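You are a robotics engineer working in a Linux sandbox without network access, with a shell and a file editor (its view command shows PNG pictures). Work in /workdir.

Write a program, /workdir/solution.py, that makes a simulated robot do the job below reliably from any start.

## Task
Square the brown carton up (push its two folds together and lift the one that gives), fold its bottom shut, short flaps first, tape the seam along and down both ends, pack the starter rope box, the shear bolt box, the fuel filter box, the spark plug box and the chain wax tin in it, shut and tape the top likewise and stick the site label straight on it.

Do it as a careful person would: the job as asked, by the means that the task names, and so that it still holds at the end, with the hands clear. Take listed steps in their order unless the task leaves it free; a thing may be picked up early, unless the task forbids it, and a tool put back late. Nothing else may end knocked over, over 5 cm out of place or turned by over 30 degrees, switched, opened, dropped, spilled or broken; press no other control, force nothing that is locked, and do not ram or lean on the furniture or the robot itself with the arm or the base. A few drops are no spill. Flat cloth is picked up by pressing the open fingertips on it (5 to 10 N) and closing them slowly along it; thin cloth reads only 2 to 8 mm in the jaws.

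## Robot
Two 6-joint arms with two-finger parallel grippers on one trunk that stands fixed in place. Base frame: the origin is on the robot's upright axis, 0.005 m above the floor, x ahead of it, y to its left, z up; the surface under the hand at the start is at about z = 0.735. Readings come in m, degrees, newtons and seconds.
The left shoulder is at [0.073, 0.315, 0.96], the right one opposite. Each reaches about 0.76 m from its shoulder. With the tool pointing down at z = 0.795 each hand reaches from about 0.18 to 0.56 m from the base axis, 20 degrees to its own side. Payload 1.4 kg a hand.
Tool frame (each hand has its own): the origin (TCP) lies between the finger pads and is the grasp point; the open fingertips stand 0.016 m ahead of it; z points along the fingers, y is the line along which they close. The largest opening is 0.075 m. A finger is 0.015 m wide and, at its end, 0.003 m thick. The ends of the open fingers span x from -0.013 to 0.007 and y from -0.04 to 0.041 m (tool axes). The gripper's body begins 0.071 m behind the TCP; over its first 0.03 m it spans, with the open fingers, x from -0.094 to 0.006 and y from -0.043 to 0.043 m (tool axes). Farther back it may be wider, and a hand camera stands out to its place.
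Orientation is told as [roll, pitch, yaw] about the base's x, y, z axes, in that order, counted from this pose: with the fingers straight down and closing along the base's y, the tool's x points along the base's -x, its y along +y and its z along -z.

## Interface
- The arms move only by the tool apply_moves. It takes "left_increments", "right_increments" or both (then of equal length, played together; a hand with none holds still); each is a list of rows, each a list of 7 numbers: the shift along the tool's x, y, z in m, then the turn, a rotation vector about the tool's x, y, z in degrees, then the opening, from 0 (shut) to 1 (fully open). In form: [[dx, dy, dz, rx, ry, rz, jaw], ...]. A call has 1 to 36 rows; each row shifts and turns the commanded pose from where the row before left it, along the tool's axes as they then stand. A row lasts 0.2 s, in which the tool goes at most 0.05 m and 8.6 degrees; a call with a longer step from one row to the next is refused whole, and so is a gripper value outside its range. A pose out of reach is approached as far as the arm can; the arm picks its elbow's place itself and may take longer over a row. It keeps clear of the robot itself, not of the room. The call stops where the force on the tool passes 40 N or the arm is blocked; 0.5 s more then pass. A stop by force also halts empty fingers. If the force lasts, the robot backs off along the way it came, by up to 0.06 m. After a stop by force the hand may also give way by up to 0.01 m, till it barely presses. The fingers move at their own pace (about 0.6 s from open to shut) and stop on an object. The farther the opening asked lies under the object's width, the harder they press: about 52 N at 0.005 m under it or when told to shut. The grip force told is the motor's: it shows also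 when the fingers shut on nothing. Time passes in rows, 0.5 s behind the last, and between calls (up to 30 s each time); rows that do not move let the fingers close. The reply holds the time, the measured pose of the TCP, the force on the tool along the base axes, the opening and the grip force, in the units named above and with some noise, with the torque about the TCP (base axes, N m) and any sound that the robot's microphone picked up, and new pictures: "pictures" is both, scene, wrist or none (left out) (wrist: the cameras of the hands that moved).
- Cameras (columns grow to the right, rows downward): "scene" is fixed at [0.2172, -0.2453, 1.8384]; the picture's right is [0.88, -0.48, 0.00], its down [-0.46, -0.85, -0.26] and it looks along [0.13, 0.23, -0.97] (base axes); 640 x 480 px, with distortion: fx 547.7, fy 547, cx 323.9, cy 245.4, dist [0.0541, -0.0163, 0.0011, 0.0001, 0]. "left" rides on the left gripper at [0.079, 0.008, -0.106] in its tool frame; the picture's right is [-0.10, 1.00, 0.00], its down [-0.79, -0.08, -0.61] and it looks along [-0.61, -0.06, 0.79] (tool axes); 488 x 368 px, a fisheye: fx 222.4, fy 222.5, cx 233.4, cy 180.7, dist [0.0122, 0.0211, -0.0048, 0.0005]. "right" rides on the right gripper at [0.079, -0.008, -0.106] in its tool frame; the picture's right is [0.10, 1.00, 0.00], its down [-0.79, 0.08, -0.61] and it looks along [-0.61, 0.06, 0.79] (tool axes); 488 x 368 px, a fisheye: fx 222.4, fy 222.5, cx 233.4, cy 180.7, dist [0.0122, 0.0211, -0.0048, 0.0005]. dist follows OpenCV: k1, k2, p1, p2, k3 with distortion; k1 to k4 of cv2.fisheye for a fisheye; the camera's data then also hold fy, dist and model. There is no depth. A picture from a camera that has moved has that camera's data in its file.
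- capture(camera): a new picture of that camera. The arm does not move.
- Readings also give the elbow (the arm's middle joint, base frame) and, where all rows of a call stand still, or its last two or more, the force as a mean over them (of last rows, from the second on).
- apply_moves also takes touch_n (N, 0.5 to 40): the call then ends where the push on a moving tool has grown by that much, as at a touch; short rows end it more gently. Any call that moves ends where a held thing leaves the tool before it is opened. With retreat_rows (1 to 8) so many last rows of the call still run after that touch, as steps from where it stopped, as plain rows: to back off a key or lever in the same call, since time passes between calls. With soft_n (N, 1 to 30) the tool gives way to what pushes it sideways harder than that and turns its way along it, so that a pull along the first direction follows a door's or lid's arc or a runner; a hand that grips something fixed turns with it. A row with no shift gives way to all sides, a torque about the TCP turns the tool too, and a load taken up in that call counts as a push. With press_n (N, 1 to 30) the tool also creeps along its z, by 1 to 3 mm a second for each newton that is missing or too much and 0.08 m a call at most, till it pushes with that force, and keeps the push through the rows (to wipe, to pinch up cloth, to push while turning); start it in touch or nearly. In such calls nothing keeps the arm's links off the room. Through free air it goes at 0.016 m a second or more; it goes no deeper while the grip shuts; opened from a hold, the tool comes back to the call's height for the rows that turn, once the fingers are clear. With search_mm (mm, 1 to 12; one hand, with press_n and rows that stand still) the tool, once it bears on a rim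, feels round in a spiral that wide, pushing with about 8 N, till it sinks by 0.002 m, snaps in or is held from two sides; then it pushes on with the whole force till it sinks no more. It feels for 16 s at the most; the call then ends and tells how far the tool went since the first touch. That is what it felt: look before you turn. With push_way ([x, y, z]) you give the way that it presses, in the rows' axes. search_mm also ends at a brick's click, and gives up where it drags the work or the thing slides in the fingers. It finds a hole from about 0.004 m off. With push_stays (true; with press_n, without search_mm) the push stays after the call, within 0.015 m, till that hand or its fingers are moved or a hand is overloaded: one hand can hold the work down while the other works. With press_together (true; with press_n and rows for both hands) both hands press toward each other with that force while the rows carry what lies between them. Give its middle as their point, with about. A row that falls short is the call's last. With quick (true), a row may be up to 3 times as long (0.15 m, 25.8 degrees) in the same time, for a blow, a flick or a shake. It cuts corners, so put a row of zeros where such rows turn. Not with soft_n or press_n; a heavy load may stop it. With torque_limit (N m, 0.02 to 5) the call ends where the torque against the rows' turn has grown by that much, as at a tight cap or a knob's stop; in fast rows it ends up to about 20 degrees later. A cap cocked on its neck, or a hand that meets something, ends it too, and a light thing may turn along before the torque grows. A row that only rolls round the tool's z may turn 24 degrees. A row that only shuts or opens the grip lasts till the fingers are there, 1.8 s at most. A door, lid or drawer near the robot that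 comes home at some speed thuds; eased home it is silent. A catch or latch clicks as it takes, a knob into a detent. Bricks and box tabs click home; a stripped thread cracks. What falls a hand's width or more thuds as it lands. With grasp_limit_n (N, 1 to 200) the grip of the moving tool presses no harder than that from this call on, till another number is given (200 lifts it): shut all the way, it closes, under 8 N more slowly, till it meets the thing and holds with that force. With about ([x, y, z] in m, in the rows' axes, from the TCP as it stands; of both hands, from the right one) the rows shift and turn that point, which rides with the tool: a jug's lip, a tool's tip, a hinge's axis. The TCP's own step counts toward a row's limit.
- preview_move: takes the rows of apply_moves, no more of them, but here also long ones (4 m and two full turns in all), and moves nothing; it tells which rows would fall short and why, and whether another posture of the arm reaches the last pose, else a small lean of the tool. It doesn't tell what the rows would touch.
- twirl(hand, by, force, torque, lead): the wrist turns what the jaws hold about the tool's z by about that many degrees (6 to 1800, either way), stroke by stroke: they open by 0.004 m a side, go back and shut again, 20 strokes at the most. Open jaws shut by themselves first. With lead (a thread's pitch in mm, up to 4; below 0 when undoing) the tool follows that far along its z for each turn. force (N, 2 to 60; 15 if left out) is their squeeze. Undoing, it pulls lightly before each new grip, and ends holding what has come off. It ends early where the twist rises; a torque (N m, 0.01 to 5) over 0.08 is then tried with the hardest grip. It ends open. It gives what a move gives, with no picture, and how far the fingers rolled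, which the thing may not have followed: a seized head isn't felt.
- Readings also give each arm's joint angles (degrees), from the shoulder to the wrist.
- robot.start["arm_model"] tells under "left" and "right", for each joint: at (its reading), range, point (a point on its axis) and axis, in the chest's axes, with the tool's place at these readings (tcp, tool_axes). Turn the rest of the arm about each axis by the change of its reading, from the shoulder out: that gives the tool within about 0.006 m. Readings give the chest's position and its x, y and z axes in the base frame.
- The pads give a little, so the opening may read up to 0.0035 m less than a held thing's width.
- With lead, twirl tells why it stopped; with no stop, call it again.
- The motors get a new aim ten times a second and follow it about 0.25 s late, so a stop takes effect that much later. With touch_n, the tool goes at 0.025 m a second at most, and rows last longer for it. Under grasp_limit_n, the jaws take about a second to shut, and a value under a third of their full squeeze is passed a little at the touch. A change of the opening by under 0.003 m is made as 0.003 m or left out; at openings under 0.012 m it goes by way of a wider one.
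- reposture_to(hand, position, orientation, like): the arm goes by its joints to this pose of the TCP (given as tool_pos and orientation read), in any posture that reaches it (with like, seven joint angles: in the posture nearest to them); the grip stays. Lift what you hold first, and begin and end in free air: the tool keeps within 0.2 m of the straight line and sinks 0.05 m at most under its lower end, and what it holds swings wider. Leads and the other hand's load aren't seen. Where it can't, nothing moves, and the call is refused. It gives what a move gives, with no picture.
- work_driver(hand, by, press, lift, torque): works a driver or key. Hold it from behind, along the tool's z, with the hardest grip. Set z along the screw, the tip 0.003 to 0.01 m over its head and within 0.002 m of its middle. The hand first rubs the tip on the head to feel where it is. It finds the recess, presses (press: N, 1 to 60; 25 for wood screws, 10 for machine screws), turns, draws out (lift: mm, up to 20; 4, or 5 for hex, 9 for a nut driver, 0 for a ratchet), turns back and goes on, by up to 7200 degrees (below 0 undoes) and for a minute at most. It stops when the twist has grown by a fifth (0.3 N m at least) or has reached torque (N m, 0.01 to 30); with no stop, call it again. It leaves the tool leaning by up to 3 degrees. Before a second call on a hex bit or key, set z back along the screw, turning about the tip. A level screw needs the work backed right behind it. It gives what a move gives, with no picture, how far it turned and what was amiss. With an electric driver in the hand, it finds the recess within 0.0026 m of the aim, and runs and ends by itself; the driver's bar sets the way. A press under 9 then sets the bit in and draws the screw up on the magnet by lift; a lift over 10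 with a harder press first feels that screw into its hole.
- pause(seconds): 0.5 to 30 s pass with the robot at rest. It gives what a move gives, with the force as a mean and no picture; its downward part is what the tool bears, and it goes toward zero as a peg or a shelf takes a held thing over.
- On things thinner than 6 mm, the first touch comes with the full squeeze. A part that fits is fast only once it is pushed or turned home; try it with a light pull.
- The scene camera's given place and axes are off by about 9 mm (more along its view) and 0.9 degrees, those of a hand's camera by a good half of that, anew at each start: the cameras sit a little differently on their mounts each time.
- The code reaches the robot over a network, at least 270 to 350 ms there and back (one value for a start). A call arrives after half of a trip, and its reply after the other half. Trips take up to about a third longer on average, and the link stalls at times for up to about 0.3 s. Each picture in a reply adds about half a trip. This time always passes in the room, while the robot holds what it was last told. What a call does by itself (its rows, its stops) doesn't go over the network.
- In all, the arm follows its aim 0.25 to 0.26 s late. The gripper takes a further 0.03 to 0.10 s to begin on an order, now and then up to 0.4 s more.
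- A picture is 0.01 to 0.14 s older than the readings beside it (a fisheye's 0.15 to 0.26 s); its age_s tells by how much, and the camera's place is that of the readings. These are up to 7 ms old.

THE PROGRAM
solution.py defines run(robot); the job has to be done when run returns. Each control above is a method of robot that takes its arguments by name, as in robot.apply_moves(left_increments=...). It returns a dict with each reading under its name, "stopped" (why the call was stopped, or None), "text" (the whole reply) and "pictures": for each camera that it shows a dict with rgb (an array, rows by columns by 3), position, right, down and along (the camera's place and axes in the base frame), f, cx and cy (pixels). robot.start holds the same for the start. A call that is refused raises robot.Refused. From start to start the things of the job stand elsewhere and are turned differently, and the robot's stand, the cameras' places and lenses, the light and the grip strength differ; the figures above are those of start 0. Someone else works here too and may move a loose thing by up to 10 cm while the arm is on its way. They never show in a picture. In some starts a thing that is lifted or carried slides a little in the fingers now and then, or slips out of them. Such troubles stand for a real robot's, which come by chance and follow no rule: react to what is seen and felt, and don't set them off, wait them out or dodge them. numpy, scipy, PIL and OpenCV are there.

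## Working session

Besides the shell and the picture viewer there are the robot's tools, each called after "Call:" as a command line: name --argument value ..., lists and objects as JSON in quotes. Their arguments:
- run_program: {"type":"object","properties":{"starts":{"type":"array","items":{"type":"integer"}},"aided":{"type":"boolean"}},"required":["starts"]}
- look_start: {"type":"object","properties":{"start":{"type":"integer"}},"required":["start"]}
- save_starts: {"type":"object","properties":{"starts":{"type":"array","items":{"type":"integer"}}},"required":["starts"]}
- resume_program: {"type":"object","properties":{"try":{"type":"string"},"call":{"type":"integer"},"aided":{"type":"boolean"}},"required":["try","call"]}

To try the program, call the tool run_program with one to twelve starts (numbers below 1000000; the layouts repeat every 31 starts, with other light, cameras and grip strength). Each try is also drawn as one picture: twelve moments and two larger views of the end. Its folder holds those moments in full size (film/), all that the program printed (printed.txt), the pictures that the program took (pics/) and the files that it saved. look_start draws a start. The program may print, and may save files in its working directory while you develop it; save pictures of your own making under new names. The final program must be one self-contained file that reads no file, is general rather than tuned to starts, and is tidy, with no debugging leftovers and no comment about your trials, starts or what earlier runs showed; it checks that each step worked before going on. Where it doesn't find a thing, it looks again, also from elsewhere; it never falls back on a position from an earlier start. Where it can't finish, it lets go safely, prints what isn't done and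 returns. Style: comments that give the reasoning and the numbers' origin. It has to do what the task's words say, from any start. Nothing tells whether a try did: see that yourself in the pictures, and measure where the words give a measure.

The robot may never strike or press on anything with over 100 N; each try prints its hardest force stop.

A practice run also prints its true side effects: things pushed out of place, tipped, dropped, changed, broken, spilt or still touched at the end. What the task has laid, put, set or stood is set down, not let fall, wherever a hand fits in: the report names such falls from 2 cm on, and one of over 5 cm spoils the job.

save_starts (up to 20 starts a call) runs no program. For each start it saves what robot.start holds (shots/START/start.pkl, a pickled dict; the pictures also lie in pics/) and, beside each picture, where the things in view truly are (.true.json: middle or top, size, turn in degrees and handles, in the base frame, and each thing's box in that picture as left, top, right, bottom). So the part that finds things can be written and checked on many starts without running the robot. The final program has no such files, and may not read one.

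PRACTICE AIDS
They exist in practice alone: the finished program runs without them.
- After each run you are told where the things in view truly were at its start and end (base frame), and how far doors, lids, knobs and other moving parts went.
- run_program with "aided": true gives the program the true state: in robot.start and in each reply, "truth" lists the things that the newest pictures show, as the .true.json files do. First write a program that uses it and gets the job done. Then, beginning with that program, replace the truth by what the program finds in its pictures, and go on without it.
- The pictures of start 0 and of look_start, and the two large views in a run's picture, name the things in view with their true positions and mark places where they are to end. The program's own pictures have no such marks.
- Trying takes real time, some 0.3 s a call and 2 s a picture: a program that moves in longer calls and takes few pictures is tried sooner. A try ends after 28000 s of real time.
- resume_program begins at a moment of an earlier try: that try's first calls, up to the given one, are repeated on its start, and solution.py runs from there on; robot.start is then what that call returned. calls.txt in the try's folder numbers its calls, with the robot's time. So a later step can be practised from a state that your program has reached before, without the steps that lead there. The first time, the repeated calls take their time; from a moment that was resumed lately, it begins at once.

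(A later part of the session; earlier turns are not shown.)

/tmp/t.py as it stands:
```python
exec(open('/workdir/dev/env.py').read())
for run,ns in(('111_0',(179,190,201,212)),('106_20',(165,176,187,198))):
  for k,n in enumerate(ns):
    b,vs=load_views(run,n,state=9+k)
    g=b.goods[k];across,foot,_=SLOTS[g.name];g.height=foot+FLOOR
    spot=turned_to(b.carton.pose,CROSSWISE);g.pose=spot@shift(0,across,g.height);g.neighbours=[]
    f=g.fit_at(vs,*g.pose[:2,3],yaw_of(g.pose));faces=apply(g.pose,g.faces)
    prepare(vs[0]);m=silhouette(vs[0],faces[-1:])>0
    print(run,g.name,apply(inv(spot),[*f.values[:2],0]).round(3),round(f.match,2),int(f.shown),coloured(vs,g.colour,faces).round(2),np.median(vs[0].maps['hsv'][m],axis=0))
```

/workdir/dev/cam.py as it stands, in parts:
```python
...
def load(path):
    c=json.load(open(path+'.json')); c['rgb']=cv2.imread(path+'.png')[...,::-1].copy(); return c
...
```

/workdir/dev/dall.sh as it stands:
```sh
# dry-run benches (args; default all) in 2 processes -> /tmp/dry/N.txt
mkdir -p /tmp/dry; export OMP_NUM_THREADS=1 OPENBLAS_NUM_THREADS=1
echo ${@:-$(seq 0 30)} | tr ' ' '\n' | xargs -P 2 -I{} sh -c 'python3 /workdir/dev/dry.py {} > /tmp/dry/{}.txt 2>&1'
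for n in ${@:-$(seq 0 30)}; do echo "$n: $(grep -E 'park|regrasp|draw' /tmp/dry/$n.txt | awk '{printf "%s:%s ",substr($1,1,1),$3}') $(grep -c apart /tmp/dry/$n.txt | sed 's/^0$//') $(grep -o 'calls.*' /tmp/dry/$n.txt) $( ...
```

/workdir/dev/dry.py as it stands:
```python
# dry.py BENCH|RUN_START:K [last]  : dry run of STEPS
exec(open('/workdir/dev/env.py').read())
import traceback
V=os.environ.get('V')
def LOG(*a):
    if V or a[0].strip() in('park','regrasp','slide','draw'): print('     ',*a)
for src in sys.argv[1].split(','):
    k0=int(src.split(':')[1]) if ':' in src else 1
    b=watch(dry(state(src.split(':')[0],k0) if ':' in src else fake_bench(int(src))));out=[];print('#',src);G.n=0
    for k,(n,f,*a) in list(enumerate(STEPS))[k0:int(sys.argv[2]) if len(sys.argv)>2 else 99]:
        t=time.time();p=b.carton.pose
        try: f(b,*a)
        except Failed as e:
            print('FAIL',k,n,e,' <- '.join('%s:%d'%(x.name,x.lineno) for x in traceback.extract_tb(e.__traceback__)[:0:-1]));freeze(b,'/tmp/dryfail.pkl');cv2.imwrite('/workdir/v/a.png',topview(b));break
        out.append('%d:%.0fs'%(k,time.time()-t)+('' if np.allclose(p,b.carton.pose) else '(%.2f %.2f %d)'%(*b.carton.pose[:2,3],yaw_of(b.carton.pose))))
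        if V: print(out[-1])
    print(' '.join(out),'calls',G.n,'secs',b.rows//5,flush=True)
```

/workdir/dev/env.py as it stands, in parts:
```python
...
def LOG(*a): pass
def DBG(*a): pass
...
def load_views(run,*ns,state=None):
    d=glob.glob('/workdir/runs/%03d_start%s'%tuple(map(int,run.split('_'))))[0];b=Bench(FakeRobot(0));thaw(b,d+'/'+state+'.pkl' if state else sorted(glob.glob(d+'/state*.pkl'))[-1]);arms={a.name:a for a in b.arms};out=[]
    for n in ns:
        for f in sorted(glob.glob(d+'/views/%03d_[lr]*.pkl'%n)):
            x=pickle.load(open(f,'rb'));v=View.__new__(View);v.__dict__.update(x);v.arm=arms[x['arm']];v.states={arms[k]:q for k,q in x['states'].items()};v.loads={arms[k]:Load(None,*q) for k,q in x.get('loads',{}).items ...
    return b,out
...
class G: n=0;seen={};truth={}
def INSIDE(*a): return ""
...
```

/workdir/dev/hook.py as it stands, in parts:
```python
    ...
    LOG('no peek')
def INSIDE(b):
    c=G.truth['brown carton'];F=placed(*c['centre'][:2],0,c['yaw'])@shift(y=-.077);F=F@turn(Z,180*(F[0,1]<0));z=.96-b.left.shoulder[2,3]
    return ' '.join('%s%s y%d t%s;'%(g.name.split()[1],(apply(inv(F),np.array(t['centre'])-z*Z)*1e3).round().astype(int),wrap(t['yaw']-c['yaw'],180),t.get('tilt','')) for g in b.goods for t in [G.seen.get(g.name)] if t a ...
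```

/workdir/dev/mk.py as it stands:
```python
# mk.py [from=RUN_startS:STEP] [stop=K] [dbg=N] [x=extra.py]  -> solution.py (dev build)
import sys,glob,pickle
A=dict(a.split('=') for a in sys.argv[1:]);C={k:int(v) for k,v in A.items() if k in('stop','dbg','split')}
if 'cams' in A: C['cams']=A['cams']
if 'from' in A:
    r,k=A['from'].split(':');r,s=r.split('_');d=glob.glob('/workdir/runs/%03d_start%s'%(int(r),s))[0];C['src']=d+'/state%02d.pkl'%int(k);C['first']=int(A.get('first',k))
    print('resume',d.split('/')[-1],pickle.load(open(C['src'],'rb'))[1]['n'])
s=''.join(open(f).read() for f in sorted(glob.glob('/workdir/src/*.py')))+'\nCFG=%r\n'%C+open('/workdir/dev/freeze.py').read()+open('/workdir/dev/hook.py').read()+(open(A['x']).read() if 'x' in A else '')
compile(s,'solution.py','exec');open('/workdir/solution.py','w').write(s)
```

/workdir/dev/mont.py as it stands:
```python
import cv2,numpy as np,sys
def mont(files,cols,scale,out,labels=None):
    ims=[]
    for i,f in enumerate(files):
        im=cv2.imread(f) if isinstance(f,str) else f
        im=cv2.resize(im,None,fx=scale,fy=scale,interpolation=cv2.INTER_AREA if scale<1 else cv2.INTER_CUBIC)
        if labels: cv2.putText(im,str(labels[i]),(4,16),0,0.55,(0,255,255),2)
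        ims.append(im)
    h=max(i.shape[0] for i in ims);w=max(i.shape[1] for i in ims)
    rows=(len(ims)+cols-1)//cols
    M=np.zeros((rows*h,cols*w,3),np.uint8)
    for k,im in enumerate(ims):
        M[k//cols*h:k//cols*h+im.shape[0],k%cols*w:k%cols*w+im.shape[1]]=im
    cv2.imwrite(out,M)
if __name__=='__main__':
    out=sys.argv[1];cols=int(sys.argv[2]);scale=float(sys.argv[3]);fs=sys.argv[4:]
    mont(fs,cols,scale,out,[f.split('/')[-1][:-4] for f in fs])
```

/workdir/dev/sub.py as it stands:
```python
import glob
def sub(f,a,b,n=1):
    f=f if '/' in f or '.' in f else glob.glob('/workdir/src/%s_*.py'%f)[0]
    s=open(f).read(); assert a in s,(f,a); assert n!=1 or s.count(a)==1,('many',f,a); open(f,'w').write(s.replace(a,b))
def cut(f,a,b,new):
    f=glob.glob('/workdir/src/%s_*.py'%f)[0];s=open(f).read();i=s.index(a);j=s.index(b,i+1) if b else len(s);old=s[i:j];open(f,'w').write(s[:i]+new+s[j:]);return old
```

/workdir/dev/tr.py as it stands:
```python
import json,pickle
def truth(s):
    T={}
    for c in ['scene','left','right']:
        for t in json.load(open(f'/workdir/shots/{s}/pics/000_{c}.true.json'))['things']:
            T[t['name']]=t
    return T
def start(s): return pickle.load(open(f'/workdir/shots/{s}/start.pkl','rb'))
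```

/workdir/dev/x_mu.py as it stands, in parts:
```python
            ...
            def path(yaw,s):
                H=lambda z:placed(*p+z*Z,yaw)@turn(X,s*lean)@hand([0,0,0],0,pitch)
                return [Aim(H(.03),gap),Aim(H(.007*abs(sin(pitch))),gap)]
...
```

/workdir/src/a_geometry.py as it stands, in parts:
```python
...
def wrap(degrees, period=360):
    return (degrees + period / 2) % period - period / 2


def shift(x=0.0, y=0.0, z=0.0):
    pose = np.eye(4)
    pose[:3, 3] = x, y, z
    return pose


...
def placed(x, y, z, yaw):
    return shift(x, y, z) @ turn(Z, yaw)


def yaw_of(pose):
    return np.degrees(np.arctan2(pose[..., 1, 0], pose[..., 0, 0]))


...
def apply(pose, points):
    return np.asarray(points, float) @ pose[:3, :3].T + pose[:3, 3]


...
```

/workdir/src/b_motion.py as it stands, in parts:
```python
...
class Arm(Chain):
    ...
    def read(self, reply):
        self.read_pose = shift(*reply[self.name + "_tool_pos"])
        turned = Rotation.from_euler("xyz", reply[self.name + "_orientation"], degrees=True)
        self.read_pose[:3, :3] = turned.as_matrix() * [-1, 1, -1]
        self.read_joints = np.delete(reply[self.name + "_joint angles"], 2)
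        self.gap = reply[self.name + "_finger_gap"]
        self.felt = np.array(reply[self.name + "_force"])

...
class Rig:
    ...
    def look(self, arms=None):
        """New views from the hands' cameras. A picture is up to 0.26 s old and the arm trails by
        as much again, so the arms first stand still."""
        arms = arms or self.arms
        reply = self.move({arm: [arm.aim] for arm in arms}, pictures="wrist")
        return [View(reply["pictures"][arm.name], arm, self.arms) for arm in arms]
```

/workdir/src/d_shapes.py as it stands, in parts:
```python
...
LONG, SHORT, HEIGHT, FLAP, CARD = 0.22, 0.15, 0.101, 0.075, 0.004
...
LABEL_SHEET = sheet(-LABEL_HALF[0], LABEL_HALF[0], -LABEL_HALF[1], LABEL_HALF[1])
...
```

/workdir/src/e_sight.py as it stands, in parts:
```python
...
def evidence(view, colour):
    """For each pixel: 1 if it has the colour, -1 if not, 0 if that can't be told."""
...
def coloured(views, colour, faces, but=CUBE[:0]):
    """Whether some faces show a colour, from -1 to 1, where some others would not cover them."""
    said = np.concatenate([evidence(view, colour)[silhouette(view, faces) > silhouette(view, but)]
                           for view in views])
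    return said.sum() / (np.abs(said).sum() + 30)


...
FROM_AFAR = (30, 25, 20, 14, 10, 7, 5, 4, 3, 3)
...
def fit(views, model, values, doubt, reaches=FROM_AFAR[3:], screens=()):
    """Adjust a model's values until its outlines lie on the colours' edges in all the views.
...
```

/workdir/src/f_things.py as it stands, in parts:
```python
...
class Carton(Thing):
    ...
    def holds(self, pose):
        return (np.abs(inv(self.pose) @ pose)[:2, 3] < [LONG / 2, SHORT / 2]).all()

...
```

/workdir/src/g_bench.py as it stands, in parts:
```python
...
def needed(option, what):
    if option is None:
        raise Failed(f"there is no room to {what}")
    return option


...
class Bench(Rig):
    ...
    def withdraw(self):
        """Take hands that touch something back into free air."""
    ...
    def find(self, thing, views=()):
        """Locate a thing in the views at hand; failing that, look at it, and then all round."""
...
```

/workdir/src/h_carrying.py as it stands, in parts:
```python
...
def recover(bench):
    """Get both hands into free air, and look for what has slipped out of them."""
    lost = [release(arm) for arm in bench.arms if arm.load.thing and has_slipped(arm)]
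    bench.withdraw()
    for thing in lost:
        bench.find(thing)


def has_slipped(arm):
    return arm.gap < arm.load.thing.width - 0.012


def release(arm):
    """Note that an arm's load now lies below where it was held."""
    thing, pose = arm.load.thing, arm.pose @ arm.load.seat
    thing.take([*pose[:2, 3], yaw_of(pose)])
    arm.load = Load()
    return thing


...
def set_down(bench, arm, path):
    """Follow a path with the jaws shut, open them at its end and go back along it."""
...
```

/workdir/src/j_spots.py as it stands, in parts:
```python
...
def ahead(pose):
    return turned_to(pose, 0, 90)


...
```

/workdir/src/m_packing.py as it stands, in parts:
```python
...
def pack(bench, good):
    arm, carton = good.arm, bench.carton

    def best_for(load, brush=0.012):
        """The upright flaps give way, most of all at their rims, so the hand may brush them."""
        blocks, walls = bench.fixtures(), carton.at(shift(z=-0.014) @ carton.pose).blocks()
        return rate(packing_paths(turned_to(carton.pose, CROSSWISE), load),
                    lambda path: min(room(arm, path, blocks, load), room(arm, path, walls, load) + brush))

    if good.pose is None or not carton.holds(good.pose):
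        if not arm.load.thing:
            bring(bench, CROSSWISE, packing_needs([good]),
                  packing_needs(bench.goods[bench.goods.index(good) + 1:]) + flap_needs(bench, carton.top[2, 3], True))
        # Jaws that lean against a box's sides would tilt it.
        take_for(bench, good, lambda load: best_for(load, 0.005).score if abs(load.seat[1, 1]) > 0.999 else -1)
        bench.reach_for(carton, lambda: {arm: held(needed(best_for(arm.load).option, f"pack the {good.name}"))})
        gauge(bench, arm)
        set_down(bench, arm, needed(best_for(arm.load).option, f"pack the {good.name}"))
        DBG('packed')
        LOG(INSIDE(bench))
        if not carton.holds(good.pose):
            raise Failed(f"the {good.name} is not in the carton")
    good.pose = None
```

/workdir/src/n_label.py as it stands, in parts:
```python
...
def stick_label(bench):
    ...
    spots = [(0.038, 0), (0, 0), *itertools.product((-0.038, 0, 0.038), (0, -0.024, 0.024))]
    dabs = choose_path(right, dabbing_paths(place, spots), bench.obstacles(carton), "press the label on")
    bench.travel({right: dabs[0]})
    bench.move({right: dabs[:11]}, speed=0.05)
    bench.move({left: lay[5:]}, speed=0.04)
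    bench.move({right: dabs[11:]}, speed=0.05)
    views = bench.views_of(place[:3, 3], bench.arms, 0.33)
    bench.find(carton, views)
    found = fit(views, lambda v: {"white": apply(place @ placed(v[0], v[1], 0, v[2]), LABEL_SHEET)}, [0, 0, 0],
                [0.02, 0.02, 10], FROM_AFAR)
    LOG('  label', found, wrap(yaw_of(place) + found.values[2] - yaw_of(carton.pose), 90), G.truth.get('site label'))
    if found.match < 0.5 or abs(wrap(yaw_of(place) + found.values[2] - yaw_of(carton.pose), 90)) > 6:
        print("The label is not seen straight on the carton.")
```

```bash
cd /workdir && sed -i "s/state=9+k/state='state%02d'%(9+k)/" /tmp/t.py && python3 /tmp/t.py
```

```text
111_0 starter rope box [0.007 0.044 0.   ] 0.95 462 0.74 [221.735   0.607   0.974]
111_0 shear bolt box [0.006 0.044 0.   ] 0.85 402 0.62 [2.409 0.713 1.202]
111_0 fuel filter box [ 0.012 -0.049  0.   ] 0.81 361 0.48 [115.338   0.578   0.843]
111_0 spark plug box [-0.003 -0.007  0.   ] 0.91 449 0.81 [41.163  0.697  1.153]Traceback (most recent call last):
  File "/tmp/t.py", line 4, in <module>
    b,vs=load_views(run,n,state='state%02d'%(9+k))
         ~~~~~~~~~~^^^^^^^^^^^^^^^^^^^^^^^^^^^^^^^
  File "<string>", line 73, in load_views
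  File "<string>", line 16, in thaw
FileNotFoundError: [Errno 2] No such file or directory: '/workdir/runs/106_start20/state09.pkl'
```

```bash
cd /workdir && cat > /tmp/e.py <<'EOF'
exec(open('/workdir/dev/sub.py').read())
sub('m','''        set_down(bench, arm, needed(best_for(arm.load).option, f"pack the {good.name}"))
        DBG('packed')
        LOG(INSIDE(bench))
''','''        path, seat = needed(best_for(arm.load).option, f"pack the {good.name}"), arm.load.seat
        set_down(bench, arm, path)
        views = bench.look([arm])
        LOG(INSIDE(bench), coloured(views, good.colour, apply(path[-1].pose @ seat, good.faces)))
        if coloured(views, good.colour, apply(path[-1].pose @ seat, good.faces)) < -0.3:
            search(bench, good, views)
''')
sub('h','''    lost = [release(arm) for arm in bench.arms if arm.load.thing and has_slipped(arm)]
    bench.withdraw()
    for thing in lost:
        bench.find(thing)
''','''    lost = [release(arm) for arm in bench.arms if arm.load.thing and has_slipped(arm)]
    bench.withdraw()
    for thing in lost:
        search(bench, thing, bench.look())


def search(bench, thing, views):
    """Find a thing that has fallen. Only in the carton can it be hidden."""
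    try:
        bench.find(thing, views)
    except Failed:
        if thing not in bench.goods or not bench.carton.holds(thing.pose):
            raise
        print(f"The {thing.name} was last held over the carton, and is not to be seen outside it.")
''')
sub('/workdir/dev/hook.py',"def INSIDE(b):\n","def INSIDE(b):\n    if 'brown carton' not in G.truth: return ''\n")
EOF
python3 /tmp/e.py; sed -n '/== 17 /,$p' runs/111_start0/log.txt | cut -c1-330; ls runs/111_start0/views | tail -4; cat > /tmp/t.py <<'EOF'
exec(open('/workdir/dev/env.py').read())
b,vs=load_views('111_0',325,state='state18')
cv2.imwrite('v/a.png',np.hstack([np.hstack([v.rgb[...,::-1],np.dstack([np.uint8(evidence(v,'white')*127+127)]*3)])[80:] for v in vs]))
EOF
python3 /tmp/t.py
```

```text
== 17 stick the label on #302 t=1056 cpu=97
  spot [ 0.411 -0.001] 27 0.01162 here
  fit #304 label  [0.481 0.296] [7] m0.96 182 d[-1  0  1] 
  > peeled #308 t=1075 |l e[1 1 1] 0d F[ 1  0 -1] g0 |r e[ 1 -2  1] 1d F[-1  1 -2] g41 bbf=90 btf=90 ftf=91 ltf=103 lw=89 brown=[0.384, 0.067] 27
  fit #310 carton  [ 0.413 -0.002] [-152   90   90   90   90   90] m0.91 654 d[ 2 -1  1] bbf=90 btf=90 ftf=91 lbf=89 ltf=103 lw=89 brown=[0.384, 0.067] 27
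  fit #313 carton  [ 0.413 -0.002] [-153   90   90   90   90   90] m0.87 1339 d[ 0  0 -1] btf=90 ftf=91 ltf=103 lw=89 rtf=102 brown=[0.384, 0.067] 27
  fit #325 carton  [ 0.414 -0.002] [-153   90   90   90   90   90] m0.79 1489 d[1 0 0] btf=90 ftf=91 lbf=89 ltf=101 lw=89 rtf=100 brown=[0.384, 0.067] 27
  label Fit(values=array([-0.006,  0.003, -0.615]), match=np.float64(0.32514217947618956), shown=np.float64(403.5564573227797), doubt=array([0.001, 0.001, 1.834])) -0.9981 {'name': 'site label', 'centre': [0.451, 0.017, 0.84], 'size': [0.076, 0.114, 0.0], 'yaw': -63.0, 'tilt': 1, 'foot_top_z': [0.839, 0.84]}
== 18 take the hands away #325 t=1155 cpu=100
== END #326 t=1161
313_left.pkl
313_right.pkl
325_left.pkl
325_right.pkl
```

View /workdir/v/a.png

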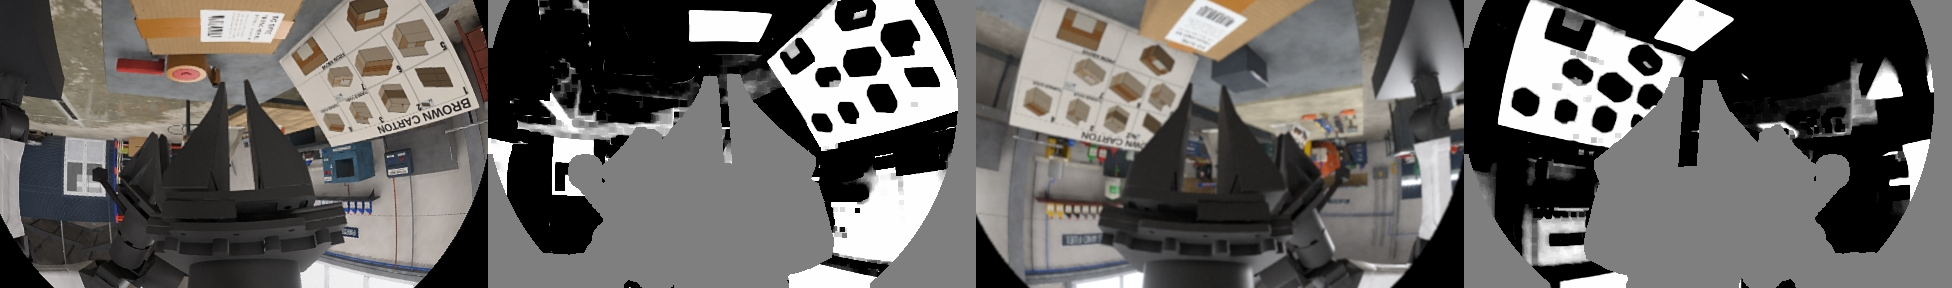

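```bash
cd /workdir && cat > /tmp/e.py <<'EOF'
exec(open('/workdir/dev/sub.py').read())
sub('n','''apply(place @ placed(v[0], v[1], 0, v[2]), LABEL_SHEET)}, [0, 0, 0],
                [0.02, 0.02, 10], FROM_AFAR)''','''apply(place @ placed(*v), LABEL_SHEET)}, [0, 0, 0, 0],
                [0.02, 0.02, 0.005, 10], FROM_AFAR)
    askew = wrap(yaw_of(place) + found.values[3] - yaw_of(carton.pose), 90)''')
cut('n',"    LOG('  label'",None,'''    LOG('  label', found, askew, G.truth.get('site label'))
    if found.match < 0.3 or abs(askew) > 6:
        print("The label is not seen straight on the carton.")
''')
EOF
python3 /tmp/e.py; cat > /tmp/t.py <<'EOF'
exec(open('/workdir/dev/env.py').read())
b,vs=load_views('111_0',325,state='state18');place=ahead(b.carton.top)@shift(.04,0,CARD)
print(fit(vs, lambda v: {"white": apply(place @ placed(*v), LABEL_SHEET)}, [0, 0, 0, 0],[0.02, 0.02, 0.005, 10], FROM_AFAR))
EOF
python3 /tmp/t.py; sed -n '/^def dry/,/^def watch/p' dev/env.py | head -40; sh dev/dall.sh 1 9 10 7
```

```text
Fit(values=array([-0.003,  0.002, -0.006,  0.514]), match=np.float64(1.0), shown=np.float64(401.97606606314315), doubt=array([0.001, 0.001, 0.001, 0.949]))
def dry(b,verbose=False):
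    "make a bench run without a robot: moves succeed at once, things are where expected"
    global gauge,fit,coloured,seam_is_covered
    b.rows=0
    for t in b.loose:
        if t.arm is None: t.arm=b.right if t is b.gun or t.round else b.left
    def call(control,**k):
        b.rows+=max([len(v) for n,v in k.items() if n.endswith('increments')]+[0])+4;G.n+=1
        for a in b.arms:
            q=a.joints_for(shift(*.02*unit(a.aim.force)*(norm(a.aim.force)>18))@a.aim.pose)[0];a.read_joints=q-a.zero_error-a.strain(q,a.aim)[1]
            if a.aim.gap>0 or not a.load.blocks: a.gap=a.aim.gap
            if 'grasp_limit_n' in k and a.name+'_increments' in k and a.aim.gap==0:
                t=min([t for t in b.things if t.pose is not None],key=lambda t:distance_to(t.blocks(),np.r_[a.tip,0][None]));a.gap=getattr(t,'width',.003)
        return {'stopped':None,'heard':''}
    def move(paths,speed=.12,rest=0,**k):
        r=Rig.move(b,paths,speed,rest,**k);G.n-=1;b.rows-=4;call('',**k,**{a.name+'_increments':[] for a in paths});f=sys._getframe(1)
        return dict(r,heard='rip rip'+' snap'*('cut' in f.f_locals.get('parts',())+f.f_back.f_locals.get('parts',())))
    b.move=move;b.call=call;b.look=lambda *a:[None]
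    Thing.refit=lambda *a,**k:True;Thing.best_fit=lambda *a:Fit(0,1,1,1);gauge=lambda *a:None;coloured=lambda *a:-1;seam_is_covered=lambda *a:True;fit=lambda *a:Fit(np.zeros(3),1,999,0)
    return b
def load_views(run,*ns,state=None):
    d=glob.glob('/workdir/runs/%03d_start%s'%tuple(map(int,run.split('_'))))[0];b=Bench(FakeRobot(0));thaw(b,d+'/'+state+'.pkl' if state else sorted(glob.glob(d+'/state*.pkl'))[-1]);arms={a.name:a for a in b.arms};out=[]
    for n in ns:
        for f in sorted(glob.glob(d+'/views/%03d_[lr]*.pkl'%n)):
            x=pickle.load(open(f,'rb'));v=View.__new__(View);v.__dict__.update(x);v.arm=arms[x['arm']];v.states={arms[k]:q for k,q in x['states'].items()};v.loads={arms[k]:Load(None,*q) for k,q in x.get('loads',{}).items()};v.place();out.append(v)
    return b,out
def topview(b,extra=(),k=330):
    im=np.full((int(.95*k),int(1.6*k),3),40,np.uint8)
    def px(P): P=np.asarray(P);return np.int32(np.c_[(.85-P[:,1])*k,(.95-P[:,0])*k])
    def hull(bl): return cv2.convexHull(px(apply(bl[0],np.array(list(itertools.product((-1,1),repeat=3)))*bl[1])))
    if b.table is not None: cv2.fillPoly(im,[px(apply(b.table,TABLE_TOP[0]))],(110,110,110))
    C=dict(white=(230,230,230),card=(100,150,190),gun=(60,60,220),blue=(255,80,0),red=(0,0,255),green=(0,200,0),yellow=(0,230,230),orange=(0,130,255))
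    for t in b.things:
        for bl in t.blocks(): cv2.fillPoly(im,[hull(bl)],C[t.colour])
    for bl in list(extra)+CHEST: cv2.polylines(im,[hull(bl)],True,(255,0,255),1)
    return im
def state(run,k):
    d=glob.glob('/workdir/runs/%03d_start%s'%tuple(map(int,run.split('_'))))[0];b=Bench(FakeRobot(0));thaw(b,d+('/state%02d.pkl'%k if k!='f' else '/fail.pkl'));return b
def watch(b):
1: p:rope d:filter r:filter r:plug  1   IndexError: index 3 is out of bounds for axis 0 with size 3
9: p:gun p:plug d:rope r:rope r:filter r:wax     IndexError: index 3 is out of bounds for axis 0 with size 3
10: p:filter p:gun r:gun     IndexError: index 3 is out of bounds for axis 0 with size 3
7: p:filter r:rope     IndexError: index 3 is out of bounds for axis 0 with size 3
```

```bash
cd /workdir && sed -i 's/fit=lambda \*a:Fit(np.zeros(3)/fit=lambda *a:Fit(np.zeros(4)/' dev/env.py && sed -i 's/found.match < 0.3 or abs(askew)/found.match < 0.5 or abs(askew)/' src/n_label.py && grep apart /tmp/dry/1.txt; python3 dev/mk.py dbg=0; (nice sh dev/dall.sh > /tmp/dall.txt 2>&1 &)
```

```text
   arms apart [ 4 36 41 46 49 52 52 51 51]
```

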